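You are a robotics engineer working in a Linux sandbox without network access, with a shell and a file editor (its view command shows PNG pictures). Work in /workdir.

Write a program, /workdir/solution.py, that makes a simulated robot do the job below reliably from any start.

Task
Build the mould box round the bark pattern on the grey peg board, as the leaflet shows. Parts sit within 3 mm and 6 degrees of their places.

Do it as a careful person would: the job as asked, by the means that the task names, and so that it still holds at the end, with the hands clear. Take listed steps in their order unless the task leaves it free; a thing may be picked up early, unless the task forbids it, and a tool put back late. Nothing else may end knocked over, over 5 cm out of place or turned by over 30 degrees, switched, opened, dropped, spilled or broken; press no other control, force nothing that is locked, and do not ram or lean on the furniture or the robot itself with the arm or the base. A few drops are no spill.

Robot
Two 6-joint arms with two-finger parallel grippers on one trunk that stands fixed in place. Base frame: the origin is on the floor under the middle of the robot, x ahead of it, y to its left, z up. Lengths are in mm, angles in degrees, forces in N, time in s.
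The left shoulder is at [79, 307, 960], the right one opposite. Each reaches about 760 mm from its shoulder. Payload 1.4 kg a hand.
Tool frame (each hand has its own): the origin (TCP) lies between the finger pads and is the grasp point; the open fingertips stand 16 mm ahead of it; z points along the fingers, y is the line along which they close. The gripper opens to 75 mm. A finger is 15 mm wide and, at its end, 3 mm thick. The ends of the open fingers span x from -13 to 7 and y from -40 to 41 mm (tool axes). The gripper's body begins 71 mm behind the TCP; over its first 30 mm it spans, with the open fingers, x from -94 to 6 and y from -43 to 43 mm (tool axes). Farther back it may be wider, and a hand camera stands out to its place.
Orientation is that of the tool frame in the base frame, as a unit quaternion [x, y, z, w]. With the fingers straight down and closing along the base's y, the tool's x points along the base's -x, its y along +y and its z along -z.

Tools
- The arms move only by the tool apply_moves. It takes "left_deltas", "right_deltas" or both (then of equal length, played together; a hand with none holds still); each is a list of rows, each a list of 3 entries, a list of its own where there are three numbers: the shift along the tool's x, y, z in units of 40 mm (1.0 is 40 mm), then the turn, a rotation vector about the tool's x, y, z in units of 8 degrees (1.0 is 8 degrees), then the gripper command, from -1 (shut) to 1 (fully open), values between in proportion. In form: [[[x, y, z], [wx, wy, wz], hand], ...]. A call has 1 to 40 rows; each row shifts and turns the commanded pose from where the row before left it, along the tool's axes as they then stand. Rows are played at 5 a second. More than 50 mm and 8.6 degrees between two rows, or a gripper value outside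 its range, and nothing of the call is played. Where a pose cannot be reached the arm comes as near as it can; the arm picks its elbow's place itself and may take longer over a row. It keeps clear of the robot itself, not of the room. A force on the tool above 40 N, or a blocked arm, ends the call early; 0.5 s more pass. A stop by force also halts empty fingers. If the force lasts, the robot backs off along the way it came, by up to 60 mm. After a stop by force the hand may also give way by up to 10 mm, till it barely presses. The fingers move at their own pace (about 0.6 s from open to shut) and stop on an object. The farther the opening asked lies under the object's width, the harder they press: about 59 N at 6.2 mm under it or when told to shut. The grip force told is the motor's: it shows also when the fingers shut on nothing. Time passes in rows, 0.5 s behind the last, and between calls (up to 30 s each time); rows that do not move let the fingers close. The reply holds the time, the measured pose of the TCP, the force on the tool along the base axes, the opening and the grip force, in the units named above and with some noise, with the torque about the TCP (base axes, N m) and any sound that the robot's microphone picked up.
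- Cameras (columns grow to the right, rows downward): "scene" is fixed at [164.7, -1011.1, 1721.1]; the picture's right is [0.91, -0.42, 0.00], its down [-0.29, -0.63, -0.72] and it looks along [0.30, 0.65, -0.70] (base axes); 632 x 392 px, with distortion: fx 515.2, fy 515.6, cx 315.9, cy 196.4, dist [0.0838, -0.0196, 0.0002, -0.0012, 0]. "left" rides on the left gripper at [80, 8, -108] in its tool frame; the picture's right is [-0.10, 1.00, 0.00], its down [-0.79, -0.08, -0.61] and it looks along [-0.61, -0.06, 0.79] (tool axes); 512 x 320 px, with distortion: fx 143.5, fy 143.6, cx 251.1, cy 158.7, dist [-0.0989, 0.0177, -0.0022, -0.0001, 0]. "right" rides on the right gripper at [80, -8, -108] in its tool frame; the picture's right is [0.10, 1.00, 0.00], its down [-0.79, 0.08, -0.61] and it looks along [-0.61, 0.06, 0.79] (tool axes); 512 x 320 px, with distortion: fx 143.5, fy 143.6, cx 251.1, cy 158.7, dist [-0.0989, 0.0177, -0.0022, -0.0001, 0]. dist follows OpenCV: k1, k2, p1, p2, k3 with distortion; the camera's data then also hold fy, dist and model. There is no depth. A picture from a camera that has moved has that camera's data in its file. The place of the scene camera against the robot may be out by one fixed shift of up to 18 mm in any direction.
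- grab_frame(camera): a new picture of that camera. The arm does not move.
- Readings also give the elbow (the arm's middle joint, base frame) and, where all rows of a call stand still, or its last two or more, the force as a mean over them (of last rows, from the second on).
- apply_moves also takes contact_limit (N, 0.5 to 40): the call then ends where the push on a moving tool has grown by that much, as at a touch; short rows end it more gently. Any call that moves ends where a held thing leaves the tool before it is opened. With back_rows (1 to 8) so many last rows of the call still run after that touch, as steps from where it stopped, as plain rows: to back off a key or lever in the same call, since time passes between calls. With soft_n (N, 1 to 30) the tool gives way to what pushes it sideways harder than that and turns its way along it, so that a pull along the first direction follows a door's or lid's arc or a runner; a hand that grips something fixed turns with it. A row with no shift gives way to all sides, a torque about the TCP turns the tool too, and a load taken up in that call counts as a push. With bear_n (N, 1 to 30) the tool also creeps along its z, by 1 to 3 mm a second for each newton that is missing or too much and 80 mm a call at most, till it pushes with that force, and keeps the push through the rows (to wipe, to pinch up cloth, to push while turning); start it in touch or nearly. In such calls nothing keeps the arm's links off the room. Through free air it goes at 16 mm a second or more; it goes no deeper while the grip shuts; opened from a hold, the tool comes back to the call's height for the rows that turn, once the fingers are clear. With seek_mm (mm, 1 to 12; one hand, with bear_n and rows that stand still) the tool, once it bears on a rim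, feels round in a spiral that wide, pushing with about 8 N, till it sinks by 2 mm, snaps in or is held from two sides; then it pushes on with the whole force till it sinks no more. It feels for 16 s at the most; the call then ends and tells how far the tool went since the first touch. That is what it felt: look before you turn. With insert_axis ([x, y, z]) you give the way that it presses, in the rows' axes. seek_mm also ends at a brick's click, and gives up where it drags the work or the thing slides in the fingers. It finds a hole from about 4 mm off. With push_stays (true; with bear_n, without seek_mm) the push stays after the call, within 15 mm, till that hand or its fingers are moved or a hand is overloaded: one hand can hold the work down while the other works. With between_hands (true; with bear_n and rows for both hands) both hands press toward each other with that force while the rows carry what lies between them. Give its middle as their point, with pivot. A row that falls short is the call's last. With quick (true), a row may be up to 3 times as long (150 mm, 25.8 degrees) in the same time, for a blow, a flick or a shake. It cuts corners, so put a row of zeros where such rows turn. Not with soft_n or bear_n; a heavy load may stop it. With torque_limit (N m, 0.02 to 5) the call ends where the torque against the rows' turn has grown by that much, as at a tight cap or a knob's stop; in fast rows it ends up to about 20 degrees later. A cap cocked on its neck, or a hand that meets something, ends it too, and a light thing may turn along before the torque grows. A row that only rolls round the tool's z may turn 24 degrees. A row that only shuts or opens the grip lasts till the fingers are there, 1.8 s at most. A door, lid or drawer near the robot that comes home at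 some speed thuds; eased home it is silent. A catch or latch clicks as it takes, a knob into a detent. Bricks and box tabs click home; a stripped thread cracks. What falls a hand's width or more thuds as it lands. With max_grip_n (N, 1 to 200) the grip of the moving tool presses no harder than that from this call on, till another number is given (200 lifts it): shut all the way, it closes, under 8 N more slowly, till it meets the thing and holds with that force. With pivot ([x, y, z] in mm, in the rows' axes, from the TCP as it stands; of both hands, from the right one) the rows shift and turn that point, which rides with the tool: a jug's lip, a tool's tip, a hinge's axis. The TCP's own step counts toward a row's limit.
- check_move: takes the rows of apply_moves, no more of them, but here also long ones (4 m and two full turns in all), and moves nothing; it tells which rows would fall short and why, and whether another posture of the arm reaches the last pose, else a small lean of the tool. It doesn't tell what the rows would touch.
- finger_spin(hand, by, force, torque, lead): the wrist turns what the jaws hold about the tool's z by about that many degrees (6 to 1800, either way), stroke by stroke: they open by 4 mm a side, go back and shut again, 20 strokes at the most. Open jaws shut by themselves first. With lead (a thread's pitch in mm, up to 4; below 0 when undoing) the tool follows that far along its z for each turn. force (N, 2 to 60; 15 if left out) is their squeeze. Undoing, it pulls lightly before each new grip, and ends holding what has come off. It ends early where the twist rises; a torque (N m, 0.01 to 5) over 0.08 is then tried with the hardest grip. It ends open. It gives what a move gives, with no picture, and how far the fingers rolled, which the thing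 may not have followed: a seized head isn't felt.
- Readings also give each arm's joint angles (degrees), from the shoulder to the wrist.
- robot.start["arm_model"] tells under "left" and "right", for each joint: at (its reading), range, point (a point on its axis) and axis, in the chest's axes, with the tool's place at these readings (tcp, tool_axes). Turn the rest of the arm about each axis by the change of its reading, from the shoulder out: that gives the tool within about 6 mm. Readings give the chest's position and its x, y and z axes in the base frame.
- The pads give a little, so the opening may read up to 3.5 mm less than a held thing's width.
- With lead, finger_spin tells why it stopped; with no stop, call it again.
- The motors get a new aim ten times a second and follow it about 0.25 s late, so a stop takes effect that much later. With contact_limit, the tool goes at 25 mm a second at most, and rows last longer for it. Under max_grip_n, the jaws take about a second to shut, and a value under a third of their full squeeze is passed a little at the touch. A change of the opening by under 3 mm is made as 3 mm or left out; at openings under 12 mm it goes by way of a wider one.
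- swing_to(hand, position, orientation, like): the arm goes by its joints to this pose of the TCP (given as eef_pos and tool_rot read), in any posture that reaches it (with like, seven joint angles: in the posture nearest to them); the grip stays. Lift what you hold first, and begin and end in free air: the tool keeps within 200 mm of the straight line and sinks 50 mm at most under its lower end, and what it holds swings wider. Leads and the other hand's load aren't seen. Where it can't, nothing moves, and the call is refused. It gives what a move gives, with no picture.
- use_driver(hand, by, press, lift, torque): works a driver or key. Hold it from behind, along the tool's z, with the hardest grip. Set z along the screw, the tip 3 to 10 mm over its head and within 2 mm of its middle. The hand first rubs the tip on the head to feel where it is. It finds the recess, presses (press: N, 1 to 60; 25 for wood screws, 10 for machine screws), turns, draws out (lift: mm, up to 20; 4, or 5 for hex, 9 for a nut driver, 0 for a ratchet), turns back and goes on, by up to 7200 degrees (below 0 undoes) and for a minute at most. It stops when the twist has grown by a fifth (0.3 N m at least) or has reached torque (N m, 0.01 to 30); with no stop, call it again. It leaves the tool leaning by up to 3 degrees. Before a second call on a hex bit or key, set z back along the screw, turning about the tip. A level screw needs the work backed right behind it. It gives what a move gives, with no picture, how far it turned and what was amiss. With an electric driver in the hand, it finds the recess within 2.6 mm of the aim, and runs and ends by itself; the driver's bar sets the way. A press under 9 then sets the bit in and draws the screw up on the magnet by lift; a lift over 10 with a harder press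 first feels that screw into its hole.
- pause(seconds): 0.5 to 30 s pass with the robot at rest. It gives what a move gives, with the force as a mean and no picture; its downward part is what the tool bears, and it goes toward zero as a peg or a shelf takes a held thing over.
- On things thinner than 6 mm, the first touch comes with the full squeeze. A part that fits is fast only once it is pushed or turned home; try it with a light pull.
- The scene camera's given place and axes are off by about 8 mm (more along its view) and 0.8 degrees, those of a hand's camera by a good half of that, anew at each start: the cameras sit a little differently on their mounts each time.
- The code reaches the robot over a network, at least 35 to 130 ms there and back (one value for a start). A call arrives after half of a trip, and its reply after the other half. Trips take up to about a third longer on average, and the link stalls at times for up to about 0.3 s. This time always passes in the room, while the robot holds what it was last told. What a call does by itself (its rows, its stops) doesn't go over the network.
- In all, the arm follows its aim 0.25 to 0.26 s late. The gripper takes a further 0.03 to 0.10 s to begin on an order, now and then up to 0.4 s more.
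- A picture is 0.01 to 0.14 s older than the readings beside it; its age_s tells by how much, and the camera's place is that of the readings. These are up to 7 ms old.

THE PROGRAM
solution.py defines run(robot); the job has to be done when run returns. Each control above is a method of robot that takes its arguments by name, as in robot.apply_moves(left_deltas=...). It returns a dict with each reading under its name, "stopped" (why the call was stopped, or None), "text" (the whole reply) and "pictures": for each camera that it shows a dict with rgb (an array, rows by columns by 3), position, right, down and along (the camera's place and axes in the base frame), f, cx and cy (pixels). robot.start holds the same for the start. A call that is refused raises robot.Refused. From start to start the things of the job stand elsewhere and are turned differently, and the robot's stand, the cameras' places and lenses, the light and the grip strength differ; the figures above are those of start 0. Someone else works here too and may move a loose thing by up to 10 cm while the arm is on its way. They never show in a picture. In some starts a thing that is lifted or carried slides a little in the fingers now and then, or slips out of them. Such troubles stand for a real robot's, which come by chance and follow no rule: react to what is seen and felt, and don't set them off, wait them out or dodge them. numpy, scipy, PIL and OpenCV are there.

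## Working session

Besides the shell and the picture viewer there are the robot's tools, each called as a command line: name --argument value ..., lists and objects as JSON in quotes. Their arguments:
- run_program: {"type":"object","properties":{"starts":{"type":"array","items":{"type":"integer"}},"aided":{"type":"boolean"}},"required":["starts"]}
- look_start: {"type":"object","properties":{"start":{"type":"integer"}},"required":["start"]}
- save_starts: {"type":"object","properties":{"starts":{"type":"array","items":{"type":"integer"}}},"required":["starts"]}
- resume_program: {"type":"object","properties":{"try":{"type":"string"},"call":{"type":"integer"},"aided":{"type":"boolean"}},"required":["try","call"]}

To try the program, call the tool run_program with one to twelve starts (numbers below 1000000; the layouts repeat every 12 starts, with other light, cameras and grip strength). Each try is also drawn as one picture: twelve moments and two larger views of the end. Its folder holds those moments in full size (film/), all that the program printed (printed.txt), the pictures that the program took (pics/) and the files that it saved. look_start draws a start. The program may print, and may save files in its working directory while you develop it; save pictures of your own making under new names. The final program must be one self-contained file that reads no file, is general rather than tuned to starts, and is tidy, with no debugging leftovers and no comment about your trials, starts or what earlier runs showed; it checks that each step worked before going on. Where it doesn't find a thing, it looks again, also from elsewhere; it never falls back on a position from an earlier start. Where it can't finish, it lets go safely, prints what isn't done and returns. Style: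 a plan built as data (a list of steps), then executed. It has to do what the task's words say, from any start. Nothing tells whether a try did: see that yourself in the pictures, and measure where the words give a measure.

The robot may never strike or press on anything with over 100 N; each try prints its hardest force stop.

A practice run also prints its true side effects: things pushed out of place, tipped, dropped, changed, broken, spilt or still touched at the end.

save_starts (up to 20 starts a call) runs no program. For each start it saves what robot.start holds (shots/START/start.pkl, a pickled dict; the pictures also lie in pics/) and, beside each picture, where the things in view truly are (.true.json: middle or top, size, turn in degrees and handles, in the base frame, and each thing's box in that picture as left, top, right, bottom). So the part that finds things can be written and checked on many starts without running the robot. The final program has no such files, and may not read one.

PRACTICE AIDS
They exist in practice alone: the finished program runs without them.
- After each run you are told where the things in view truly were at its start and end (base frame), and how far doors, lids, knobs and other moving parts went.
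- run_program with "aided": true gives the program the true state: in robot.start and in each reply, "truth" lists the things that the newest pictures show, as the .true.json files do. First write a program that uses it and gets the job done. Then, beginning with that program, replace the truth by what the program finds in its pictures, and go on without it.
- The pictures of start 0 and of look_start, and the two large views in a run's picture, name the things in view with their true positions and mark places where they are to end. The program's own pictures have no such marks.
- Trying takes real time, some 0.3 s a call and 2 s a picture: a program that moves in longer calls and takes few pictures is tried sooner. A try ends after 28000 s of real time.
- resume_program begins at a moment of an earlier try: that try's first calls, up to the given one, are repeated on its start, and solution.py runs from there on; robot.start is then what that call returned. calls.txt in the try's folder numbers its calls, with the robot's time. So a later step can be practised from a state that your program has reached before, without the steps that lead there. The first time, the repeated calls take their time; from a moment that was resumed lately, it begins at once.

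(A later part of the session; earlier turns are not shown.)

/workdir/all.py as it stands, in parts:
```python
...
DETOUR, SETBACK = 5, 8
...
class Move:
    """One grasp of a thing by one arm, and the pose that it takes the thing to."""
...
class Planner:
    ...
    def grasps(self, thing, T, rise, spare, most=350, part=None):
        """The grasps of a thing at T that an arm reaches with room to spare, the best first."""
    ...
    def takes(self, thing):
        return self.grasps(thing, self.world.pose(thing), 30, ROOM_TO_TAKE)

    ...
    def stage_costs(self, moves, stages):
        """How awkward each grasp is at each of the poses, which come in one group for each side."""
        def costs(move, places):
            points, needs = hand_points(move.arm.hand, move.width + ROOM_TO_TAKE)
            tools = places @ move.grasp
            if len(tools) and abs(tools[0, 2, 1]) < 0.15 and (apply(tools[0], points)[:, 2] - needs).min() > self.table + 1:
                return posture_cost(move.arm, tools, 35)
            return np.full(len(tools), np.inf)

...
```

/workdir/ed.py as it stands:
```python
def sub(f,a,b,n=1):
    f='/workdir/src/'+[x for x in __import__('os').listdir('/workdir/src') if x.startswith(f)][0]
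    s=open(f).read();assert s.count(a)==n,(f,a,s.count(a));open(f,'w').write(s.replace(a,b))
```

```bash
cd /workdir && cat src/a_geometry.py src/b_shapes.py
```

```text
"""Builds the mould box of the leaflet on the peg board.

The hand cameras find the parts and fit edge models to them.  Every fit feeds one Kalman
filter that holds the poses of the parts and the errors of both arms, so the arms are
calibrated while they work.  Lengths are in mm and angles in degrees.
"""
from copy import copy
from dataclasses import dataclass, replace
from functools import cache
from itertools import product

import cv2
import numpy as np
from scipy.optimize import linear_sum_assignment
from scipy.spatial.transform import Rotation

# ---------------------------------------------------------------------------- poses

DEG = np.pi / 180
UP = np.array([0.0, 0.0, 1.0])
EYE = np.eye(4)


class Failure(Exception):
    """An action did not have the result it should have."""


def rx(angle):
    c, s = np.cos(angle * DEG), np.sin(angle * DEG)
    return np.array([[1, 0, 0], [0, c, -s], [0, s, c]])


def ry(angle):
    c, s = np.cos(angle * DEG), np.sin(angle * DEG)
    return np.array([[c, 0, s], [0, 1, 0], [-s, 0, c]])


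def rz(angle):
    c, s = np.cos(angle * DEG), np.sin(angle * DEG)
    return np.array([[c, -s, 0], [s, c, 0], [0, 0, 1]])


def pose(place=(0, 0, 0), turn=None):
    T = np.eye(4)
    T[:3, 3] = place
    if turn is not None:
        T[:3, :3] = turn
    return T


def inv(T):
    return pose(-T[:3, :3].T @ T[:3, 3], T[:3, :3].T)


def apply(T, points):
    return np.asarray(points, float) @ T[:3, :3].T + T[:3, 3]


def shifted(T, shift):
    """T moved along the axes of the frame it is given in."""
    return pose(T[:3, 3] + shift, T[:3, :3])


def raised(T, height):
    return shifted(T, height * UP)


def twist(v):
    """The pose for a shift v[:3] and a rotation vector v[3:]."""
    return pose(v[:3], cv2.Rodrigues(np.asarray(v[3:], float) * DEG)[0])


def untwist(T):
    return np.r_[T[:3, 3], Rotation.from_matrix(T[:3, :3]).as_rotvec() / DEG]


def adjoint(T):
    """Maps a small twist in T's own frame to the frame T is given in."""
    A = np.zeros((6, 6))
    A[:3, :3] = A[3:, 3:] = T[:3, :3]
    A[:3, 3:] = np.cross(T[:3, 3], T[:3, :3].T).T * DEG
    return A


def between(A, B, part):
    return A @ twist(untwist(inv(A) @ B) * part)


def norm(v):
    return np.linalg.norm(v, axis=-1)


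def unit(v):
    return v / (norm(v)[..., None] + 1e-12)


def wrapped(angle, period=360):
    return (angle + period / 2) % period - period / 2


def heading(v):
    return np.arctan2(v[..., 1], v[..., 0]) / DEG


def angle_between(a, b):
    return np.arccos(np.clip(unit(a) @ unit(b), -1, 1)) / DEG


def upright(T):
    return T[2, 2] > 0.8


def downward(yaw, pitch):
    """Tool axes for fingers that point down and lean by pitch toward the heading yaw."""
    return rz(yaw) @ ry(180 - pitch)


# ----------------------------------------------------------------------- kinematics

SIDE = {"right": -1, "left": 1}
UPPER_ARM, FOREARM, WRIST, SHOULDER_OUT, ELBOW_ZERO = 264.0, 252.24, 74.0, 20.0, 13.765
WRIST_TO_TCP = np.array([44.0, 0.0, 166.3])
JOINT_LOW = np.array([-140, -85, 27, -86, -84, -116])
JOINT_HIGH = np.array([140, 115, 170, 86, 84, 116])
SPANS = np.arange(UPPER_ARM + FOREARM - 2.5, 0, -1)[::-1]


def shoulder(hand):
    return np.array([60.0, 300.0 * SIDE[hand], 960.0])


def joint_frames(hand, q):
    """A point on each joint's axis, the axes, and the tool's pose."""
    base, turret = shoulder(hand), rz(q[0])
    upper = base + SHOULDER_OUT * turret[:, 0]
    elbow = upper + UPPER_ARM * turret @ ry(q[1])[:, 2]
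    fore = elbow + FOREARM * turret @ ry(q[1] + q[2] - ELBOW_ZERO)[:, 2]
    link = turret @ ry(q[1] + q[2] + q[3])
    wrist = fore + WRIST * link[:, 2]
    R = link @ rx(q[4]) @ rz(q[5])
    points = np.array([base, upper, elbow, fore, wrist, wrist])
    axes = np.array([UP, turret[:, 1], turret[:, 1], turret[:, 1], link[:, 0], R[:, 2]])
    return points, axes, pose(wrist + R @ WRIST_TO_TCP, R)


def forward(hand, q):
    return joint_frames(hand, q)[2]


def stretch(span):
    """How nearly the arm is stretched, from 0 to 1, at a span from shoulder to wrist."""
    return np.exp((span - UPPER_ARM - FOREARM) / 9)


def inverse(hand, T, loss=0.0):
    """Joint angles for one or many tool poses, and the reach that is left over; a stretched arm is shorter by loss."""
    R = T[..., :3, :3]
    wrist = T[..., :3, 3] - R @ WRIST_TO_TCP - shoulder(hand)
    turret = heading(wrist)
    c, s = np.cos(turret * DEG)[..., None], np.sin(turret * DEG)[..., None]
    out, across = c * R[..., 0, :] + s * R[..., 1, :], c * R[..., 1, :] - s * R[..., 0, :]
    link = np.arctan2(out[..., 2], R[..., 2, 2]) % (2 * np.pi)
    r = norm(wrist[..., :2]) - SHOULDER_OUT - WRIST * np.sin(link)
    z = wrist[..., 2] - WRIST * np.cos(link)
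    reached = SPANS - loss * stretch(SPANS)
    usable = reached.argmax() + 1
    span = np.interp(np.hypot(r, z), reached[:usable], SPANS[:usable])
    bend = np.arccos(np.clip((span ** 2 - UPPER_ARM ** 2 - FOREARM ** 2) / (2 * UPPER_ARM * FOREARM), -1, 1))
    upper = np.arctan2(r, z) - np.arctan2(FOREARM * np.sin(bend), UPPER_ARM + FOREARM * np.cos(bend))
    elbow = bend + ELBOW_ZERO * DEG
    q = np.stack([turret * DEG, upper, elbow, link - upper - elbow, np.arcsin(np.clip(-across[..., 2], -1, 1)),
                  np.arctan2(across[..., 0], across[..., 1])], -1) / DEG
    return q, reached.max() + 2.5 - np.hypot(r, z)


def gravity_torques(points, axes, tool):
    R = tool[:3, :3]
    masses = np.array([1.3, 1.0, 0.45, 0.45, 0.35, 0.55])
    places = np.array([(points[1] + points[2]) / 2, (points[2] + points[3]) / 2, points[3], points[4],
                       points[4] + 30 * R[:, 2], points[4] + R @ [8, 0, 85]])
    carried = np.array([2, 3, 3, 4, 5, 6])[None] > np.arange(6)[:, None]
    levers = ((places[None] - points[:, None]) * (carried * masses)[..., None]).sum(1)
    return (np.cross(levers, -9.81e-3 * UP) * axes).sum(1)


def camera_mount(hand):
    s = SIDE[hand]
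    u, _, vt = np.linalg.svd(np.array([[-0.0975 * s, 0.9952, 0], [-0.7865, -0.077 * s, -0.6128],
                                       [-0.6098, -0.0597 * s, 0.7903]]).T)
    return pose([79.85, 7.85 * s, -107.85], u @ vt)


# --------------------------------------------------------------------------- shapes

CONVEX, CONCAVE, SMOOTH, DRAWN = range(4)


def rect(length, width, x=0.0, y=0.0):
    return np.array([[-1, -1], [1, -1], [1, 1], [-1, 1]]) * [length / 2, width / 2] + [x, y]


def circle(diameter, x=0.0, y=0.0, corners=16):
    a = np.arange(corners) * 2 * np.pi / corners
    return np.c_[np.cos(a), np.sin(a)] * diameter / 2 / np.sqrt(np.sinc(2 / corners)) + [x, y]


def prism(outline, z0, z1, trust=(1, 1, 1), smooth=(), frame=EYE):
    """Edges (start, end, two face normals, kind, trust); trust is for top, sides and foot.

    The corners that are listed as smooth count only where they are part of the silhouette.
    """
    P = np.array(outline, float)
    Q = np.roll(P, -1, 0)
    normals = unit(np.c_[(Q - P)[:, 1], (P - Q)[:, 0], np.zeros(len(P))])
    edges = []
    for i, n in enumerate(normals):
        kind = SMOOTH if i in smooth else CONCAVE if np.cross(normals[i - 1], n)[2] < 0 else CONVEX
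        edges += [(np.r_[P[i], z1], np.r_[Q[i], z1], UP, n, CONVEX, trust[0]),
                  (np.r_[P[i], z0], np.r_[P[i], z1], normals[i - 1], n, kind, trust[1]),
                  (np.r_[P[i], z0], np.r_[Q[i], z0], -UP, n, CONVEX, trust[2])]
    R = frame[:3, :3]
    return [(apply(frame, a), apply(frame, b), R @ m, R @ n, k, t) for a, b, m, n, k, t in edges if t]


def spindle(profile):
    """The flanks of a round body, from (diameter, height) pairs that go upward, and the rim of its foot."""
    edges = []
    for (d0, z0), (d1, z1) in zip(profile, profile[1:]):
        low, high = np.c_[circle(d0), np.full(16, z0)], np.c_[circle(d1), np.full(16, z1)]
        normals = unit(np.cross(np.roll(low, -1, 0) - low, high - low))
        edges += [(low[i], high[i], normals[i - 1], normals[i], SMOOTH, 1) for i in range(16)]
        edges += [(low[i - 2], low[i], -UP, normals[i - 1], CONVEX, 1.5) for i in range(0, 16, 2) if z0 == profile[0][1]]
    return edges


def drawn(outline, z, trust=1.0, frame=EYE):
    """The edges of a mark on a face that looks along the frame's z."""
    P, out = apply(frame, np.c_[outline, np.full(len(outline), z)]), frame[:3, 2]
    return [(a, b, out, np.cross(unit(b - a), out), DRAWN, trust) for a, b in zip(P, np.roll(P, -1, 0))]


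def box(length, width, z0, z1, x=0.0, y=0.0):
    return [[x - length / 2, y - width / 2, z0], [x + length / 2, y + width / 2, z1]]


class Shape:
    """Edges for the fit, boxes that stand for the body, and one box for its bulk."""

    def __init__(self, edges, boxes, bulk=None):
        self.start, self.end, self.face, self.other, self.kind, self.trust = map(np.array, zip(*edges))
        self.boxes = np.array(boxes, float)
        self.low, self.high = self.boxes[:, 0].min(0), self.boxes[:, 1].max(0)
        self.middle, self.bulk = (self.low + self.high) / 2, np.array(bulk or [self.low, self.high], float)
        self.corners = np.array(list(product(*zip(self.low, self.high))))
        self.skin = np.concatenate([box_points(b, 9) for b in self.boxes])

    def resting(self, turn):
        """The pose in which it lies, turned so, on the origin; and its size then."""
        low, high = np.sort(list(product(*self.bulk.T)) @ turn.T, 0)[[0, -1]]
        return pose(-np.r_[(low + high)[:2] / 2, low[2]], turn), np.round(high - low, 1)


def joined(shapes_and_poses):
    """One shape from several that stand square to each other."""
    edges, boxes = [], []
    for shape, T in shapes_and_poses:
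        R = T[:3, :3]
        edges += zip(apply(T, shape.start), apply(T, shape.end), shape.face @ R.T, shape.other @ R.T, shape.kind, shape.trust)
        boxes += list(np.sort(apply(pose(T[:3, 3], rz(90 * round(heading(R[:, 0]) / 90))), shape.boxes), 1))
    return Shape(edges, boxes)


def box_points(limits, step):
    """Points on the faces of a box."""
    lines = [np.linspace(a, b, int(np.ceil((b - a) / step)) + 1) for a, b in zip(*limits)]
    P = np.stack(np.meshgrid(*lines), -1).reshape(-1, 3)
    return P[(np.isclose(P, limits[0]) | np.isclose(P, limits[1])).any(1)]


def distance(points, T, boxes):
    """How far each point lies outside the boxes of a shape at T."""
    local = apply(inv(T), points)[:, None]
    outside = np.maximum(boxes[:, 0] - local, local - boxes[:, 1])
    return (norm(np.maximum(outside, 0)) + np.minimum(outside.max(-1), 0)).min(1)


BOARD_TOP, NOTCH_BOTTOM, LUG, PIN_NECK = 22.0, 54.0, 6.0, 51.0
PEGS = [(-70, -50), (70, -50), (70, 50), (-70, 50)]
SPRUE_HOLE, VENT_HOLE = -22.0, 24.0


def board_shape():
    edges, boxes = prism(rect(210, 169.6), 3.6, BOARD_TOP, (1, 1, 0.5)), [box(210, 170, 3.6, BOARD_TOP)]
    for x, y in PEGS:
        edges += prism(rect(9.5, 9.5, x, y), BOARD_TOP, 43.6, (0.4, 0.6, 0.3))
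        boxes.append(box(10, 10, BOARD_TOP, 44, x, y))
    return Shape(edges, boxes, box(210, 170, 0, BOARD_TOP))


def post_shape():
    """The grooves open toward +x and +y."""
    outline = [(-12.6, -15), (15, -15), (15, -5), (8, -5), (8, 5), (15, 5), (15, 15), (5, 15), (5, 8), (-5, 8),
               (-5, 15), (-15, 15), (-15, -12.6)]
    boxes = [[[-14.5, -14.5, 0], [8, 8, 66]], [[-12, -15, 0], [15, -5, 66]], [[-15, -12, 0], [-5, 15, 66]],
             [[5, 5, 0], [15, 15, 66]]]
    socket = drawn(rect(11, 11), 0, 2.0, pose(turn=rx(180)))
    return Shape(prism(outline, 0, 66, (1, 0.6, 0.4), smooth=(0, 1, 6, 11, 12)) + socket, boxes)


def notched_wall_shape():
    n, z = 12.6, NOTCH_BOTTOM
    outline = [(-41, 0), (41, 0), (41, 62), (n, 62), (n, z), (-n, z), (-n, 62), (-41, 62)]
    boxes = [box(82, 9, 0, z), [[-41, -4.5, z - 1], [-n, 4.5, 62]], [[n, -4.5, z - 1], [41, 4.5, 62]]]
    return Shape(prism(outline, -4.5, 4.5, frame=pose(turn=rx(90))), boxes)


def bridge_shape():
    edges = prism(rect(164, 24), LUG, 20, (1, 1, 0.6)) + drawn(circle(20.8, SPRUE_HOLE), 20)
    edges += drawn(circle(12.3, SPRUE_HOLE), 20, 1.5) + drawn(circle(6.4, VENT_HOLE), 20, 1.5)
    return Shape(edges, [box(164, 24, LUG, 20), box(6, 20, 0, LUG, -79), box(6, 20, 0, LUG, 79)])


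def pin_shape(head, shaft):
    edges = prism(circle(head), PIN_NECK, 68, smooth=range(16))
    edges += spindle([(0.55 * shaft, 0.3), (0.84 * shaft, 6), (shaft, 13), (shaft, PIN_NECK)])
    boxes = [box(head * 0.7, head * 0.7, PIN_NECK, 68), box(shaft * 0.7, shaft * 0.7, 0, PIN_NECK + 1)]
    return Shape(edges, boxes, box(head * 0.85, head * 0.85, 0, 68))


def plain_shape(length, width, height):
    return Shape(prism(rect(length, width), 0, height, (1, 1, 0.6)), [box(length, width, 0, height)])


SHAPES = {"board": board_shape(), "pattern": plain_shape(76, 52, 13.4), "post": post_shape(),
          "long wall": plain_shape(122, 9, 62), "notched wall": notched_wall_shape(), "bridge": bridge_shape(),
          "sprue pin": pin_shape(21.3, 11.2), "vent pin": pin_shape(13.5, 5.5),
          "pin block": plain_shape(120, 50, 36), "rack": plain_shape(194, 110, 19.5)}

SIDES = rx(0), rx(90), ry(90), ry(-90), rx(-90), rx(180)


@dataclass
class Looks:
    """How many there are of a kind; lightness, blueness and redness of its upper face, with their deviations;
    the least turn about z that leaves it looking the same; the sides it may lie on; its height in its holder."""
    count: int
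    colour: tuple
    deviation: tuple
    turn: int
    sides: tuple = SIDES[:1]
    holder: float = 0.0

    def match(self, colour):
        light = np.maximum(colour[..., 0], 0.05)
        off = np.stack([np.log(light / self.colour[0]), colour[..., 1] / light - self.colour[1],
                        colour[..., 2] / light - self.colour[2]], -1) / self.deviation
        return 1 / (1 + (norm(off) / 2) ** 4)


LOOKS = {
    "board": Looks(1, (0.62, 0.48, 0), (0.2, 0.07, 0.05), 180),
    "long wall": Looks(2, (1.42, 0.35, 0), (0.17, 0.07, 0.05), 180, SIDES[:3], 6),
    "notched wall": Looks(2, (1.42, 0.35, 0), (0.17, 0.07, 0.05), 180, SIDES, 6),
    "rack": Looks(1, (0.48, -0.3, 0.17), (0.3, 0.1, 0.05), 180),
    "pattern": Looks(1, (0.63, 0.02, 0.25), (0.25, 0.08, 0.06), 180),
    "pin block": Looks(1, (0.71, -0.36, 0.18), (0.17, 0.08, 0.04), 180),
    "bridge": Looks(1, (1.02, -0.25, 0.09), (0.15, 0.07, 0.04), 360, SIDES[:2] + SIDES[4:]),
    "post": Looks(4, (0.85, 0.35, 0), (0.55, 0.09, 0.05), 360, SIDES),
    "sprue pin": Looks(1, (0.6, -0.85, 1.4), (0.4, 0.3, 0.4), 15, SIDES),
    "vent pin": Looks(1, (0.95, -0.68, -0.25), (0.35, 0.2, 0.09), 15, SIDES, 5),
}


@cache
def rests(kind):
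    """A kind's poses on each of its sides, centred over the origin, grouped by the size they then have."""
    sizes, known = {}, set()
    for side, quarter in product(LOOKS[kind].sides, (0, 90, 180, 270)):
        T, size = SHAPES[kind].resting(rz(quarter) @ side)
        look = min(tuple(np.rint(9 * T[:3, :3] @ rz(angle)).ravel()) for angle in range(0, 360, LOOKS[kind].turn))
        if size[0] >= size[1] and look not in known:
            known.add(look)
            sizes.setdefault(tuple(size), []).append(T)
    return list(sizes.items())


@cache
def twins(kind):
    """The poses, in a kind's own frame, in which it fills the same room but looks different; its own comes first."""
    poses = rests(kind)[0][1]
    return [inv(poses[0]) @ T for T in poses]


# A finger's outline as its camera sees it: tool x, distance outward from the pad, tool z.
FINGER_INNER = np.array([[-4.0, 0.3, 16.3], [-12.2, 0.2, 7.6], [-17.5, 0.4, 2.0], [-22.8, 0.8, -3.6],
                         [-30.8, 1.5, -11.7], [-38.2, 2.0, -20.6], [-42.5, 2.2, -26.8]])
FINGER_OUTER = np.array([[6.8, 2.6, 15.5], [6.9, 3.7, 7.2], [6.9, 4.9, -0.3], [7.0, 7.4, -10.7], [7.0, 9.0, -17.3],
                         [7.1, 12.9, -26.0], [7.1, 16.2, -34.0], [7.2, 21.1, -45.3], [7.3, 23.0, -53.3], [7.3, 24.2, -60.0]])


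def finger_outlines(opening):
    return [[(line + [0, opening / 2, 0]) * [1, side, 1] for line in (FINGER_INNER, FINGER_OUTER)]
            for side in (-1, 1)]


def hand_boxes(opening):
    """Boxes that stand for a hand in another camera's way."""
    fingers = [box(8 - front, 2 * thick + opening, z0, z1, (front + 8) / 2)
               for front, thick, z0, z1 in ((-14, 5, 5, 18), (-26, 8, -8, 5), (-44, 14, -28, -8), (-80, 25, -71, -28))]
    return np.array(fingers + [box(104, 100, -210, -71, -44), box(60, 60, -150, -90, 80)])


def fingers_shape(opening):
    """The outline of both fingers, in the tool's frame."""
    toward, edges = unit(np.array([1.0, 0, -1])), []
    for side, (inner, outer) in zip((-1, 1), finger_outlines(opening)):
        for line, out in ((inner, -side), (outer[:-1], side)):
            edges += [(a, b, toward, np.array([0, out, 0]), DRAWN, 1) for a, b in zip(line, line[1:])]
        edges.append((inner[0], outer[0], toward, UP, DRAWN, 1))
    return Shape(edges, [box(1, 1, 900, 901)])
```

```bash
cd /workdir && cat src/c_vision.py; cat build.sh x/dbg.py t.py ed.py slk.py
```

```text
# --------------------------------------------------------------------------- vision


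def sample(image, uv):
    uv = uv.astype(np.float32)
    return cv2.remap(image, uv[..., 0], uv[..., 1], cv2.INTER_CUBIC, borderMode=cv2.BORDER_REPLICATE)


def blur(image, sigma):
    return cv2.GaussianBlur(image, (0, 0), sigma)


class View:
    """One picture of a hand's camera, with its colours measured against the table's."""

    def __init__(self, picture, arm):
        self.lens = {key: picture[key] for key in ("f", "fy", "cx", "cy", "dist")}
        self.rgb = np.asarray(picture["rgb"])
        self.arm, self.joints, self.lag, self.opening = arm, arm.joints, arm.lag, arm.opening
        self.free, self.free_between, self.colour, self.hands, self.tensors = None, None, None, [], {}

    def project(self, points):
        lens = self.lens
        k1, k2, p1, p2, k3 = lens["dist"]
        depth = np.maximum(points[..., 2], 1.0)
        x, y = np.clip(points[..., 0] / depth, -6, 6), np.clip(points[..., 1] / depth, -6, 6)
        r = x * x + y * y
        scale = 1 + r * (k1 + r * (k2 + r * k3))
        return np.stack([lens["f"] * (x * scale + 2 * p1 * x * y + p2 * (r + 2 * x * x)) + lens["cx"],
                         lens["fy"] * (y * scale + p1 * (r + 2 * y * y) + 2 * p2 * x * y) + lens["cy"]], -1)

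    def shows(self, points, mask=None):
        """Pixels of points in the camera's frame, and which of them the hand leaves free."""
        uv = self.project(points)
        mask = self.free if mask is None else mask
        pixel = np.clip(np.rint(uv), 0, [mask.shape[1] - 1, mask.shape[0] - 1]).astype(int)
        return uv, mask[pixel[..., 1], pixel[..., 0]] & (points[..., 2] > 15)

    def mask_hand(self, mount):
        """Marks the pixels that the hand covers, and those of its near finger faces alone."""
        to_camera, half = inv(mount), self.opening / 2
        masks = np.zeros((2,) + self.rgb.shape[:2], np.uint8)
        body = [[7, -half - 24, -58], [7, half + 24, -58], [-10, half + 24, -150], [-10, -half - 24, -150]]
        for side, (inner, outer) in zip((-1, 1), finger_outlines(self.opening)):
            rim = [[7, side * half, -60], [7, side * half, 16]]
            for mask, outlines in zip(masks, ([np.r_[inner[::-1], outer], np.r_[rim, outer]], [np.r_[rim, outer]])):
                for outline in outlines + [np.array(body)]:
                    dense = np.concatenate([np.linspace(a, b, 4) for a, b in zip(outline, np.roll(outline, -1, 0))])
                    cv2.fillPoly(mask, [np.rint(self.project(apply(to_camera, dense))).astype(np.int32)], 1)
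        masks[:, :1] = masks[:, -1:] = masks[:, :, :1] = masks[:, :, -1:] = 1
        self.free, self.free_between = (cv2.dilate(m, np.ones((5, 5), np.uint8)) == 0 for m in masks)

    def balance(self, wood):
        """Channels: lightness, blueness and redness; the table reads about (1, 0, 0)."""
        r, g, b = np.moveaxis(self.rgb.astype(np.float32) / np.float32(wood), -1, 0)
        self.colour = np.dstack([(r + g + b) / 3, b - r, 1.5 * (r + 0.4 * b - 1.4 * g)])

    def edge_map(self, scale):
        """The colour gradient's structure tensor at a scale in pixels."""
        if scale not in self.tensors:
            smooth = blur(self.colour, scale)
            gain = np.hypot(scale, 1.0) * 2.5 / 8
            gx, gy = cv2.Sobel(smooth, -1, 1, 0) * gain, cv2.Sobel(smooth, -1, 0, 1) * gain
            self.tensors[scale] = np.dstack([(gx * gx).sum(-1), (gx * gy).sum(-1), (gy * gy).sum(-1)])
        return self.tensors[scale]


def hidden(eye, points, boxes, grow):
    """Which points lie behind one of the boxes, seen from the eye."""
    rays = points - eye
    rays = np.where(abs(rays) < 1e-9, 1e-9, rays)
    a, b = (boxes[:, None, 0] - grow - eye) / rays, (boxes[:, None, 1] + grow - eye) / rays
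    enter, leave = np.minimum(a, b).max(-1), np.maximum(a, b).min(-1)
    return ((enter < leave) & (enter < 1) & (leave > 0)).any(0)


@dataclass
class Sight:
    """A view, what may stand in its way (poses in its frame, with boxes), and the pixels that count."""
    view: View
    blockers: list
    mask: np.ndarray = None


@dataclass
class EdgePoints:
    edge: np.ndarray
    place: np.ndarray
    uv: np.ndarray
    normal: np.ndarray
    trust: np.ndarray

    def __len__(self):
        return len(self.edge)


def edge_points(sight, shape, T):
    """Points about 2 px apart on the edges that the view shows of a shape at T (camera frame)."""
    view, eye = sight.view, inv(T)[:3, 3]
    toward = unit(eye - (shape.start + shape.end) / 2)
    front, also = (toward * shape.face).sum(1) > 0, (toward * shape.other).sum(1) > 0
    edges = np.nonzero(np.choose(shape.kind, [front | also, front & also, front ^ also, front]))[0]
    span = shape.end[edges] - shape.start[edges]
    middle = apply(T, shape.start[edges] + span / 2)
    pixels = np.clip(norm(view.project(middle + 0.01 * span @ T[:3, :3].T) - view.project(middle)) * 100, 0.01, 300)
    margin = np.where((shape.kind[edges] == DRAWN) | (norm(span) < 5), 0, 1.0)
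    counts = np.rint(np.maximum(pixels - 2 * margin, 0) / 2 + 0.2).astype(int)
    owner = np.repeat(np.arange(len(edges)), counts)
    rank = np.arange(len(owner)) - np.repeat(np.cumsum(counts) - counts, counts)
    part = (margin[owner] + (rank + 0.5) / counts[owner] * (pixels - 2 * margin)[owner]) / pixels[owner]
    places = shape.start[edges][owner] + part[:, None] * span[owner]
    uv, seen = view.shows(apply(T, places), sight.mask)
    seen &= ~hidden(eye, places, shape.boxes, -0.3)
    for place, boxes in sight.blockers:
        relative = inv(place) @ T
        seen &= ~hidden(apply(relative, eye), apply(relative, places), boxes, 0.2)
    edge, places, uv = edges[owner][seen], places[seen], uv[seen]
    along = unit(view.project(apply(T, places + 0.1 * unit(span[owner][seen]))) - uv)
    return EdgePoints(edge, places, uv, np.c_[along[:, 1], -along[:, 0]], shape.trust[edge])


def pixel_jacobian(view, T, places):
    """How the pixels of places move with a twist of the shape in its own frame."""
    uv = view.project(apply(T, places))
    return np.stack([(view.project(apply(T @ twist(e * 1e-3), places)) - uv) * 1e3 for e in np.eye(6)], -1)


def edge_scores(view, points, shifts, scale):
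    """How well the points lie on edges of the picture, for each set of pixel shifts."""
    uv = (points.uv + shifts).astype(np.float32)
    xx, xy, yy = np.moveaxis(cv2.remap(view.edge_map(scale), uv[..., 0], uv[..., 1], cv2.INTER_LINEAR), -1, 0)
    nx, ny = points.normal.T
    across = np.maximum(xx * nx * nx + 2 * xy * nx * ny + yy * ny * ny, 0)
    strength = np.sqrt(across)
    return (strength / (strength + 0.12) * (across / (xx + yy + 1e-5)) ** 2) @ points.trust / points.trust.sum()


def search_pose(sights, shape, poses, spread, rng):
    """The move of a shape, drawn from the spread (a covariance), that suits all views; and how wide the search began."""
    root, total, move, widest = np.linalg.cholesky(spread + 1e-9 * np.eye(6)), np.zeros(6), EYE, 0.0
    for width in (1.5, 0.7, 0.35, 0.17, 0.08):
        draws = np.r_[np.zeros((1, 6)), rng.normal(size=(1200, 6)) * width]
        scores, count, coarsest = 0, 0, 0
        for sight, T in zip(sights, poses):
            points = edge_points(sight, shape, T @ move)
            if len(points) >= 8:
                J = pixel_jacobian(sight.view, T @ move, points.place) @ root
                blurred = width * np.median(norm(np.einsum("ni,nij->nj", points.normal, J)))
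                scale = 0.7 if blurred < 3 else 1.4 if blurred < 7 else 2.8
                shifts = (draws @ J.reshape(-1, 6).T).reshape(len(draws), -1, 2)
                scores += edge_scores(sight.view, points, shifts, scale) * np.sqrt(len(points))
                count, coarsest = count + np.sqrt(len(points)), max(coarsest, blurred)
        widest = max(widest, coarsest)
        if coarsest < 0.5:
            break
        best = draws[np.argmax(scores / count - 0.002 * norm(total + draws) ** 2)]
        move, total = move @ twist(root @ best), total + best
    return move, widest


def edge_offsets(view, points, reach):
    """For each point, the offsets along its normal of the three strongest colour edges."""
    steps = np.arange(-reach - 1, reach + 1.01, 0.5)
    line = points.uv[:, None] + steps[None, :, None] * points.normal[:, None]
    along = points.normal[:, None, ::-1] * [1, -1]
    profile = sum(sample(view.colour, line + k * along) for k in (-0.8, 0, 0.8)) / 3
    slope = norm(profile[:, 2:] - profile[:, :-2])
    inner = slope[:, 1:-1]
    peaks = np.where((inner >= slope[:, :-2]) & (inner > slope[:, 2:]), inner, 0)
    order, rows = np.argsort(-peaks, 1)[:, :3], np.arange(len(points))[:, None]
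    a, b, c = slope[rows, order], slope[rows, order + 1], slope[rows, order + 2]
    offsets = steps[order + 2] + 0.5 * np.clip(0.5 * (a - c) / np.minimum(a - 2 * b + c, -1e-9), -1, 1)
    strength = peaks[rows, order]
    return offsets, np.where(strength > np.maximum(0.4 * strength[:, :1], 0.02), strength, 0)


@dataclass
class Fit:
    """A shape's pose in a camera's frame, with the edges' evidence as a quadratic about it."""
    pose: np.ndarray
    information: np.ndarray
    gradient: np.ndarray
    support: float
    points: EdgePoints
    weights: np.ndarray

    @property
    def merit(self):
        """The share of the edges that the picture bears out, less for only a few."""
        return self.support * len(self.points) / (len(self.points) + 6)


def fit_pose(sight, shape, expected, spread):
    """Fits a shape to the view's edges near its expected pose; None if too little shows."""
    rng, best = np.random.default_rng(0), None
    for attempt in range(6):
        move, width = search_pose([sight], shape, [expected], spread, rng)
        fit = refine_pose(sight, shape, expected @ move, expected, spread)
        if fit and (best is None or fit.merit > best.merit):
            best = fit
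        if width < 4 + 3 * attempt or best and best.merit > 0.68:
            break
    return best


def refine_pose(sight, shape, T, expected, spread):
    view, prior = sight.view, np.linalg.inv(2 * spread + 1e-8 * np.eye(6))
    for reach in (2.5, 1.5, 1.5):
        points = edge_points(sight, shape, T)
        if len(points) < 8:
            return None
        offsets, strength = edge_offsets(view, points, reach)
        J = np.einsum("ni,nij->nj", points.normal, pixel_jacobian(view, T, points.place))
        variance = 0.3 ** 2 + 0.25 ** 2 * np.bincount(points.edge)[points.edge] / 2
        away, step, rows = untwist(inv(expected) @ T), np.zeros(6), np.arange(len(points))
        for limit in (reach, 0.8 * reach, 1.1):
            misses = np.where(strength > 0, (J @ step)[:, None] - offsets, 9)
            nearest = abs(misses).argmin(1)
            errors, found = misses[rows, nearest], strength[rows, nearest]
            weights = np.maximum(1 - (errors / limit) ** 2, 0) ** 2 * found ** 2 / (found ** 2 + 0.05 ** 2)
            scaled = J * (weights * points.trust / variance)[:, None]
            change = -np.linalg.solve(scaled.T @ J + prior, scaled.T @ errors + prior @ (away + step))
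            step, errors = step + change, errors + J @ change
        T = T @ twist(step)
    return Fit(T, scaled.T @ J, scaled.T @ errors, weights @ points.trust / points.trust.sum(), points, weights)


#!/bin/bash
# usage: build.sh [extra files]
cd /workdir; cat src/*.py "$@" > solution.py; python3 -c "import ast;ast.parse(open('solution.py').read())"; wc -l solution.py


# ======== development only
import pickle,time,traceback
np.set_printoptions(precision=1,suppress=True,linewidth=170)
KIND={'peg board':'board','corner post':'post','long mould wall':'long wall','notched mould wall':'notched wall','bark pattern':'pattern','wooden bridge':'bridge','sprue pin':'sprue pin','vent pin':'vent pin','pin block':'pin block','wall rack':'rack'}
class Tap:
    def __init__(s,r): s.r=r;s.start=r.start;s.Refused=r.Refused;s.n=0;s.pics=[];s.truth=None;s.last=None;s.clock=0
    def __getattr__(s,name):
        def f(**k):
            try: o=getattr(s.r,name)(**k);s.n+=1
            except s.Refused as e: log('   REFUSED',name,str(e)[:200]);raise
            if name=='grab_frame': s.truth=o.get('truth');s.pics.append((o['pictures'][k['camera']],s.truth,s.n))
            else:
                s.last=o;s.clock=o.get('clock',0)
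                x=[l for l in o['text'].split('\n') if 'sound' in l or 'heard' in l or 'click' in l or 'thud' in l or 'short' in l]
                if x or o['stopped']: log('   !!',o['stopped'],x)
            return o
        return f
TAP=None;LOGF=open('debug.txt','w');PICS=[];T0=time.time()
def log(*a): print('[%d %ds]'%(TAP.n,TAP.clock),*a,file=LOGF,flush=True)
_print=print
def print(*a,**k):
    if not k: log('PRINT',*a)
    _print(*a,**k)
def wrap(cls,name,before=None,after=None):
    f=getattr(cls,name)
    def g(s,*a,**k):
        if before: before(s,*a,**k)
        r=f(s,*a,**k)
        if after: after(s,r,*a,**k)
        return r
    setattr(cls,name,g)
def short(t): return t.kind.replace(' wall','W').replace(' pin','')+str(t.slot.start//6-18)
def show(T): return '%s yaw %.0f tilt %.0f'%(T[:3,3],heading(T[:3,0]),angle_between(T[:3,2],UP))
FITS={}
def _keep(thing,fits,slack):
    for v,r in fits.items(): FITS[v,thing]=(r.support,slack,len(r.points),r.points.uv.astype(np.float16),r.weights>0.3)
wrap(Eyes,'fits',after=lambda s,r,views,thing,move=EYE,slack=0.0:not slack and _keep(thing,r,0))
wrap(Eyes,'accept',after=lambda s,r,thing,fits,slack=0.0:r and _keep(thing,fits,slack))
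def _photo(s,views,arms):
    FITS.clear()
    for v,(pic,truth,n) in zip(views,TAP.pics[-len(views):]):
        p=dict(pic);p['rgb']=cv2.imencode('.png',p['rgb'])[1];v.index=len(PICS)
        PICS.append(dict(h=v.arm.hand,pic=p,joints=v.joints,lag=v.lag,opening=v.opening,truth=truth,call=n,load=v.arm.load and v.arm.load.kind,hands=v.hands))
    TAP.pics.clear()
wrap(Eyes,'photograph',after=_photo)
def _look(s,r,arms,*a,**k):
    w=s.world;vs=s.views[-len(arms):]
    for v in vs:
        e=PICS[v.index];e['fits']=[(t.kind,)+f for (u,t),f in FITS.items() if u is v];e['world']=[(t.kind,w.relative(t,v)[0],t.lost) for t in w.things];e['camera']=w.pose(v);e['table']=w.table;e['mount']=w.mount(v.arm.hand)
    def one(t,ok):
        F=[FITS.get((v,t)) for v in vs];sl=max([f[1] for f in F if f]+[0])
        if any(F) and (ok is False or sl or t in a and len(a)<5 or t.held): return '%s%s:%s%s '%({True:'',False:'*',None:'?'}[ok],short(t),','.join('%.2f'%f[0] if f else '-' for f in F),'/s%d'%sl if sl else '')
        return ''
    L=[t for t in w.things if t.held];tail=''
    T=[t for v in vs for t in PICS[v.index]['truth'] or []]
    if L and T:
        c=[t for t in T if KIND.get(t['name'])==L[0].kind];b=[t for t in T if t['name']=='peg board']
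        if c and b:
            t=min(c,key=lambda t:norm(np.array(t['centre'])-w.pose(L[0])[:3,3]));B=pose([*b[0]['centre'][:2],740],rz(b[0]['yaw']));E=w.relative(L[0],w.of_kind('board')[0])[0]
            if abs(wrapped(b[0]['yaw']-heading(w.pose(w.things[0])[:3,0])))>90: B=B@pose(turn=rz(180))
            tail='err %s tilt %.0f/%.0f'%(apply(E,L[0].shape.middle)-apply(inv(B),t['centre']),angle_between(E[:3,2],UP),t['tilt'])
    log('  pic',vs[0].index,vs[0].arm.hand[0],''.join(one(t,ok) for t,ok in r.items()),('inhand %s'%untwist(L[0].local@GRASP[0])) if L else '',tail)
wrap(Eyes,'look',after=_look)
GRASP=[EYE]
def pitch(tl): return np.degrees(np.arctan2(-tl[2,0],-tl[2,2]))
def _pick(s,m):
    G=m.grasp;GRASP[0]=G
    log('PICK',short(m.thing),m.arm.hand,show(s.world.pose(m.thing)),'pitch %.0f>%.0f'%(pitch(s.world.pose(m.thing)@G),pitch(m.target@G)),'tcp',G[:3,3],'cost %.1f'%m.cost,'->',show(m.target),'seat' if m.seats else 'stage')
wrap(Builder,'approach',before=lambda s,m,spare:_pick(s,m))
wrap(Builder,'slide',after=lambda s,r,m:log('  SLID',show(s.world.pose(m.thing)),[(x['centre'],x['yaw'],x['tilt']) for x in TAP.truth or [] if KIND.get(x['name'])==m.thing.kind]))
wrap(Planner,'berth',after=lambda s,r,b,w:log('BERTH',show(s.world.pose(b)),'->',show(r)))
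wrap(Planner,'onward',after=lambda s,m,*a:log('ONWARD',m.cost,m.target is not None and show(m.target),m.seats))
wrap(Builder,'grasp',after=lambda s,r,m:log('  hold',m.arm.opening,untwist(s.world.relative(m.thing,m.arm)[0]@m.grasp)))
wrap(Builder,'expect',after=lambda s,r,*t:s.drags and log('    board',show(s.world.pose(s.board)),'tool',show(s.traffic.worker.tool),[(x['centre'],x['yaw'],x['tilt']) for x in TAP.truth or [] if x['name']=='peg board']))
def _settle(s,r,goal,point=(0,0,0),**k): log('  settled',apply(s.tool,point)-apply(goal,point),'rot',untwist(inv(goal)@s.tool)[3:],'STRAINED' if s.strained else '')
wrap(Arm,'settle',after=_settle)
wrap(Arm,'swing',after=lambda s,r,*a:s.strained and log('  SWING STRAINED',s.lag))
wrap(Traffic,'watch',after=lambda s,r,tools:log('  watch',s.watcher and (s.watcher.tool[:3,3],'%.0f'%norm((s.watcher.tool@camera_mount(s.watcher.hand)-tools[0])[:3,3]))))
def _fasten(s,t,seat,play): log('  SEATED',short(t),untwist(inv(seat)@s.relative(t,t.parent)[0]))
wrap(World,'fasten',before=_fasten)
def _line(s,r,goal,**k):
    if k.get('learn') is False: log('  pressed',s.tool[:3,3]-goal[:3,3],'lag',s.lag,'F',TAP.last[s.hand+'_force'],'open',s.opening)
wrap(Arm,'line',after=_line)
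def _cands(s,r,views,thing,size,poses,lift,*a):
    if len(PICS)>14: log('   cands',thing.kind,np.array(size),lift,' | '.join('%.2f %.2f %s'%(c.score,c.merit,show(c.pose)) for c in sorted(r,key=lambda c:-c.rank)[:2]))
wrap(Finder,'candidates',after=_cands)
def _adopt(s,r,views,t,T):
    log('ADOPT',short(t),show(s.world.pose(t)))
    if len(PICS)>14:
        c=[x for e in PICS[-3:] for x in e['truth'] or [] if KIND.get(x['name'])==t.kind]
        if c: log('      truth',{k:v for k,v in min(c,key=lambda x:norm(np.array(x['centre'])-T[:3,3])).items() if k in('centre','yaw','tilt')},'est centre',apply(s.world.pose(t),t.shape.middle))
wrap(Finder,'adopt',after=_adopt)
def _vote(s,r,t,f):
    if t.votes[1:].max()>0.3 or not t.votes.any(): log('   votes',short(t),t.votes)
wrap(Eyes,'vote',after=_vote)
_run=run
def run(robot):
    global TAP
    TAP=Tap(robot)
    try: _run(TAP)
    except Exception: print(traceback.format_exc()[-900:])
    log('END real %.0f'%(time.time()-T0),len(PICS),'pics');pickle.dump(PICS,open('pics.pkl','wb'))
from rl import *
import resource,tracemalloc
w=world_for('r10');arms=[PArm(w,h) for h in SIDE];B=w.of_kind('board')[0];S=[w.pose(B)@x for x in SEATS['post'][1]];Q=w.of_kind('post')
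for t,s in zip(Q[:3],S): w.put(t,s,[1]*6,B);t.seat=t.local
for side in SIDES[1:5]:
    w.put(Q[3],pose([317,-31,740],rz(0))@SHAPES['post'].resting(side)[0],[1]*6)
    t0=time.time();m=Planner(FakeEyes(w,arms,250)).next_move([Q[3]],[S[3]]);print(m.cost,m.seats,time.time()-t0,resource.getrusage(resource.RUSAGE_SELF).ru_maxrss/1e3,flush=True)
def sub(f,a,b,n=1):
    f='/workdir/src/'+[x for x in __import__('os').listdir('/workdir/src') if x.startswith(f)][0]
    s=open(f).read();assert s.count(a)==n,(f,a,s.count(a));open(f,'w').write(s.replace(a,b))
from show import *
import re
def view_of(e,wood):
    v=mkview(e);v.mask_hand(e['mount'])
    uv,seen=v.shows(apply(inv(e['camera']),TABLE_GRID+e['table']*UP))
    c=v.rgb[uv[seen,1].astype(int),uv[seen,0].astype(int)].astype(float);r,g,b=c.T;c=c[(r>1.05*g)&(g>1.12*b)&(g>.74*r)]
    if len(c)>100: l=c.sum(1);wood[e['h']]=np.median(c[l>=np.percentile(l,40)],0)
    v.balance(wood[e['h']]);v.hands=e['hands'];return v
def cases(run,step=1):
    P=load(run);wood={};lines={int(m[1]):l for l in open(glob.glob(f'runs/{run}')[0]+'/debug.txt') if (m:=re.search(r'pic (\d+) ',l))}
    for i,e in enumerate(P):
        if 'world' not in e: continue
        v=view_of(e,wood)
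        if i<14 or i%step or re.search(r'/s(9|20)|\*board',lines[i]): continue
        for m in re.finditer(r' ([*?]?)([a-zA-Z ]+?)(\d+):([0-9.]+)',lines[i].split(e['h'])[1]):
            k=int(m[3])
            if m[1]=='*' or k==0: continue
            kind,T,lost=e['world'][k];held='inhand' in lines[i] and (e['load']==kind or e['load'] is None)
            tool=inv(e['mount']) if e['load'] else (e['hands'][0][0])
            held=held and norm((inv(tool)@T@pose(SHAPES[kind].middle))[:3,3])<70
            if 'wall' in kind and e['load']==kind: continue
            yield i,e,v,k,kind,T,held,tool
if __name__=='__main__':
    rng=np.random.default_rng(int(sys.argv[1]));out=[]
    for run in sys.argv[2:]:
        for i,e,v,k,kind,T,held,tool in cases(run):
            sh=SHAPES[kind];bl=v.hands+[(X,SHAPES[kk].boxes) for j,(kk,X,l) in enumerate(e['world']) if j!=k and not l]
            sight=Sight(v,bl,v.free_between if held and e['load'] else None)
            W=e['camera']@T
            def slack(a):
                if held: return seen_from(inv(tool)@T,in_hand(a,min(a,12)))
                size=norm(sh.high[:2]-sh.low[:2]);return seen_from(pose(turn=W[:3,:3]),on_table(a,min(a,12)*min(1.2,70/size)))
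            base=np.diag(np.square([.7,.7,.6,.4,.4,.5]))
            for moved in (0,rng.choice([3,5,8,14])):
                d=rng.multivariate_normal(np.zeros(6),base*.5+slack(moved)*(moved>0));E=T@twist(d);rec=[]
                dist=lambda A,B:(norm(apply(inv(A)@B,sh.corners if 'pin' not in kind else [[0,0,0],[0,0,68.]])-(sh.corners if 'pin' not in kind else [[0,0,0],[0,0,68.]]))).mean()
                t0=time.time()
                for a in (0,3,9,20):
                    S=base+slack(a)*(a>0);f=fit_pose(sight,sh,E,S)
                    if f is None: rec.append(None);continue
                    x=untwist(inv(E)@f.pose);rec.append(dict(slack=a,sup=f.support,n=len(f.points),tr=f.points.trust.sum(),err=dist(f.pose,T),move=dist(f.pose,E),mah=x@np.linalg.solve(S,x),t=time.time()-t0));t0=time.time()
                out.append(dict(run=run,i=i,kind=kind,held=held,own=bool(e['load']),off=dist(E,T),moved=moved,fits=rec))
    pickle.dump(out,open(f'/tmp/slk{sys.argv[1]}.pkl','wb'))
```

```bash
cd /workdir && cp -r src src_bak7 && cat > e.py <<'EOF'
from ed import sub
# memory of the detour search
sub('g', '''        places, room = np.concatenate(stages), np.concatenate(room) + DETOUR
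''','''        places, room = np.concatenate(stages), np.float32(np.concatenate(room) + DETOUR)
''')
sub('g', '''        onward = self.stage_costs(nexts, stages) + [[move.cost] for move in nexts]
        if not standing:
            turns = [Move(part.costs[g], thing, arm, part.grasps[g], part.widths[g])
                     for arm in self.arms for g in np.unique(part.families)[::2]]
            there, further = self.stage_costs(turns, stages) + [[move.cost / 2] for move in turns], onward
            for _ in range(2):
                further = np.r_[onward, there + (there + further.min(0) + room).min(1, initial=np.inf)[:, None]]
            nexts, onward = nexts + turns, further
        there = self.stage_costs(takes, stages) + [[move.cost] for move in takes]
        total, moves = there.min(0) + onward.min(0) + room, []
        for k in np.argsort(total)[:1500]:
            if len(moves) > 30 or total[k] == np.inf:
                break
            take, after = takes[there[:, k].argmin()], nexts[onward[:, k].argmin()]
''','''        onward, chosen = self.easiest(nexts, stages)
        turns = [Move(part.costs[g] / 2, thing, arm, part.grasps[g], part.widths[g])
                 for arm in self.arms for g in np.unique(part.families)[::2] if not standing]
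        for _ in range(2 * (not standing)):
            further = [replace(turn, cost=turn.cost + (self.stage_costs(turn, stages) + onward + room).min()) for turn in turns]
            turns = [turn for turn, move in zip(turns, further) if move.cost < np.inf] 
            onward, chosen = self.easiest(nexts + further, stages)
        there, taken = self.easiest(takes, stages)
        total, moves = there + onward + room, []
        for k in np.argsort(total)[:1500]:
            if len(moves) > 30 or total[k] == np.inf:
                break
            take, after = taken[k], chosen[k]
''')
EOF
cat rl.py | head -60; cat plan_test.py | head -40
```

```text
"""planning on random layouts: rl.py first last | rl.py r N.. (real layouts)"""
from plan_test import *
def random_world(seed):
    rng=np.random.default_rng(seed);w=World();U=rng.uniform;ty=U(-22,8)
    def add(k,T): w.add(k);w.put(w.things[-1],T,[1]*6)
    def place(k,f,reach=720):
        for _ in range(3000):
            x,y,yaw=f();T=pose([x,y,740],rz(yaw));sh=SHAPES[k]
            P=apply(T,sh.skin)*[1,1,0]+[0,0,748]
            if min(norm((T[:3,3]-shoulder(h))[:2]) for h in SIDE)>reach or P[:,0].min()<250: continue
            if all(distance(P,w.pose(b),b.shape.bulk[None]+[[0,0,-30],[0,0,0]]).min()>19 and distance(apply(w.pose(b),b.shape.skin)*[1,1,0]+[0,0,748],T,sh.bulk[None]).min()>19 for b in w.things): add(k,T);return T
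        raise Failure()
    def rack():
        a=U(-22,3);r=U(495,535);return 60+r*np.cos(a*DEG),300+r*np.sin(a*DEG),90+ty+U(-15,10)
    R=place('rack',rack)
    place('board',lambda:(U(350,630),U(-180,40),ty+90*rng.integers(2)+U(-15,25)))
    for k,x in zip(['notched wall','long wall']*2,(-75,-25,25,75)): add(k,R@pose([x,0,6],rz(90)))
    K=place('pin block',lambda:(U(380,545),U(-450,-120),-90+U(-30,20)));add('vent pin',K@pose([30,0,5]))
    place('pattern',lambda:(U(340,545),U(-100,350),U(0,180)),490)
    place('bridge',lambda:(U(280,670),U(-480,0),90*rng.integers(2)+ty+U(-10,15)),650)
    for _ in range(4): place('post',lambda:(U(260,760),U(-530,0),U(0,360)))
    place('sprue pin',lambda:(U(320,700),U(-520,-20),0),660)
    w.end=max(apply(w.pose(t),t.shape.corners)[:,1].max() for t in w.things)+max(8,U(-10,60))
    return w
class FakeEyes:
    def __init__(s,w,arms,x0): s.world,s.arms,s.x0=w,arms,x0
    def bare(s,P): return (P[:,0]>s.x0)&(P[:,1]<s.world.end)
    def table_end(s): return s.world.end
ENDS=[276,284,482,328,458,328,378,432,282,282,296,274]
def full(w,x0=300):
    arms=[PArm(w,h) for h in SIDE];B=w.of_kind('board')[0];out=[];pl=lambda:Planner(FakeEyes(w,arms,x0))
    pit=lambda tl:np.degrees(np.arctan2(-tl[2,0],-tl[2,2]))
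    T=w.pose(B);b=pl().berth(B,[(k,[T@x for x in sts]) for k,(bs,sts) in SEATS.items() if bs=='board']);ok=True
    if differs(T,b,4,2):
        for _ in range(5):
            p=pl();P,bar=p.swept(B,b)
            if not bar: break
            m=p.clear_away(bar,P[::9])
            if m is NO_MOVE: out.append('CLEARFAIL');ok=False;break
            out.append('~%s/%.0f'%(m.thing.kind[:3],m.cost));w.put(m.thing,m.target,[1]*6)
        m=pl().handle(B,b);out.append('drag(%.0f,%.0f,%.0f)/%.0f'%(*(b-T)[:2,3],untwist(inv(T)@b)[5],m.cost));ok&=m is not NO_MOVE
        w.put(B,b,[1]*6)
    for kind,(bs,sts) in SEATS.items():
        base=w.of_kind(bs)[0];seats=[w.pose(base)@x for x in sts]
        for n in range(4*len(seats)+3):
            p=pl();things=[t for t in w.of_kind(kind) if t.parent is None]
            if not things or not seats: break
            m=p.next_move(things,seats);pre=''
            if m is NO_MOVE and (m:=p.slide(things[0])) is not NO_MOVE: pre='=';out.append('(%.0f,%.0f,%.0f)'%(*(m.target-w.pose(m.thing))[:2,3],untwist(inv(w.pose(m.thing))@m.target)[5]))
            if m is NO_MOVE: m=p.make_way(things,seats);pre='~'
            if m is not NO_MOVE and m.thing.kind=='post' and m.width>35: pre='^'
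            if m is NO_MOVE:
                f=p.without(p.loose_parts())
                out.append('%s FAIL(%s|%s)'%(kind,[len(f.takes(t)) for t in things],[len(f.leaves(things[0],s)) for s in seats]));ok=False
                for t,x in zip(things,seats): w.put(t,x,[1]*6,base);t.seat=t.local
                break
            out.append('%s%s%s%s%.0f/%.0f'%(pre,m.thing.kind[:1+2*len(pre)],m.arm.hand[0].upper(),'' if m.seats else '*%.0f>'%pit(w.pose(m.thing)@m.grasp),pit(m.target@m.grasp),m.cost))
            w.put(m.thing,m.target,[1]*6,base if m.seats else None)
            if m.seats: m.thing.seat=m.thing.local
            seats=[x for x in seats if not m.seats or norm(apply(x,m.thing.shape.middle)-apply(m.target,m.thing.shape.middle))>5]
from dev import *
class PArm(Arm):
    def __init__(s,w,h): s.world,s.hand,s.load,s.setbacks=w,h,None,[]
def tw(s):
    w=World()
    def add(k,T): w.add(k);w.put(w.things[-1],T,[1]*6)
    for t in alltruth(s): add(KIND[t['name']],truth_pose(t))
    if not w.of_kind('rack'):
        P=[w.pose(t) for t in w.of_kind('long wall','notched wall')];add('rack',pose([*np.mean([p[:2,3] for p in P],0),740],P[0][:3,:3]@rz(90)))
    if not w.of_kind('pin block'): add('pin block',w.pose(w.of_kind('vent pin')[0])@pose([-30,0,-5]))
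    return w
def simulate(w,steps=None,x0=300):
    arms=[PArm(w,h) for h in SIDE];B=w.of_kind('board')[0];out=[];ok=True
    for kind,(bs,sts) in SEATS.items():
        st=Thing(kind,None);base=w.of_kind(bs)[0];seats=[w.pose(base)@x for x in sts]
        for n in range(4*len(seats)+1):
            p=Planner(w,arms,lambda P:P[:,0]>x0);things=[t for t in w.of_kind(st.kind) if t.parent is None]
            if not things or not seats: break
            m=p.next_move(things,seats)
            if m is NO_MOVE:
                out.append(st.kind+' FAIL');ok=False
                for t,x in zip(things,seats): w.put(t,x,[1]*6,base)
                break
            pit=lambda tl:np.degrees(np.arctan2(-tl[2,0],-tl[2,2]))
            out.append('%s%s%s%.0f,z%.0f/%.0f'%(st.kind[0],m.arm.hand[0].upper(),'' if m.seats else '*%.0f>'%pit(w.pose(m.thing)@m.grasp),pit(m.target@m.grasp),m.grasp[2,3],m.cost))
            w.put(m.thing,m.target,[1]*6,base if m.seats else None);seats=[x for x in seats if not m.seats or norm(apply(x,m.thing.shape.middle)-apply(m.target,m.thing.shape.middle))>5]
        else: ok=False;out.append('LOOP')
    return ok,out
if __name__=='__main__':
  for s in map(int,sys.argv[1:] or range(12)):
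    t0=time.time();print(s,' '.join(simulate(tw(s))[1]),'%.0fs'%(time.time()-t0),flush=True)
```

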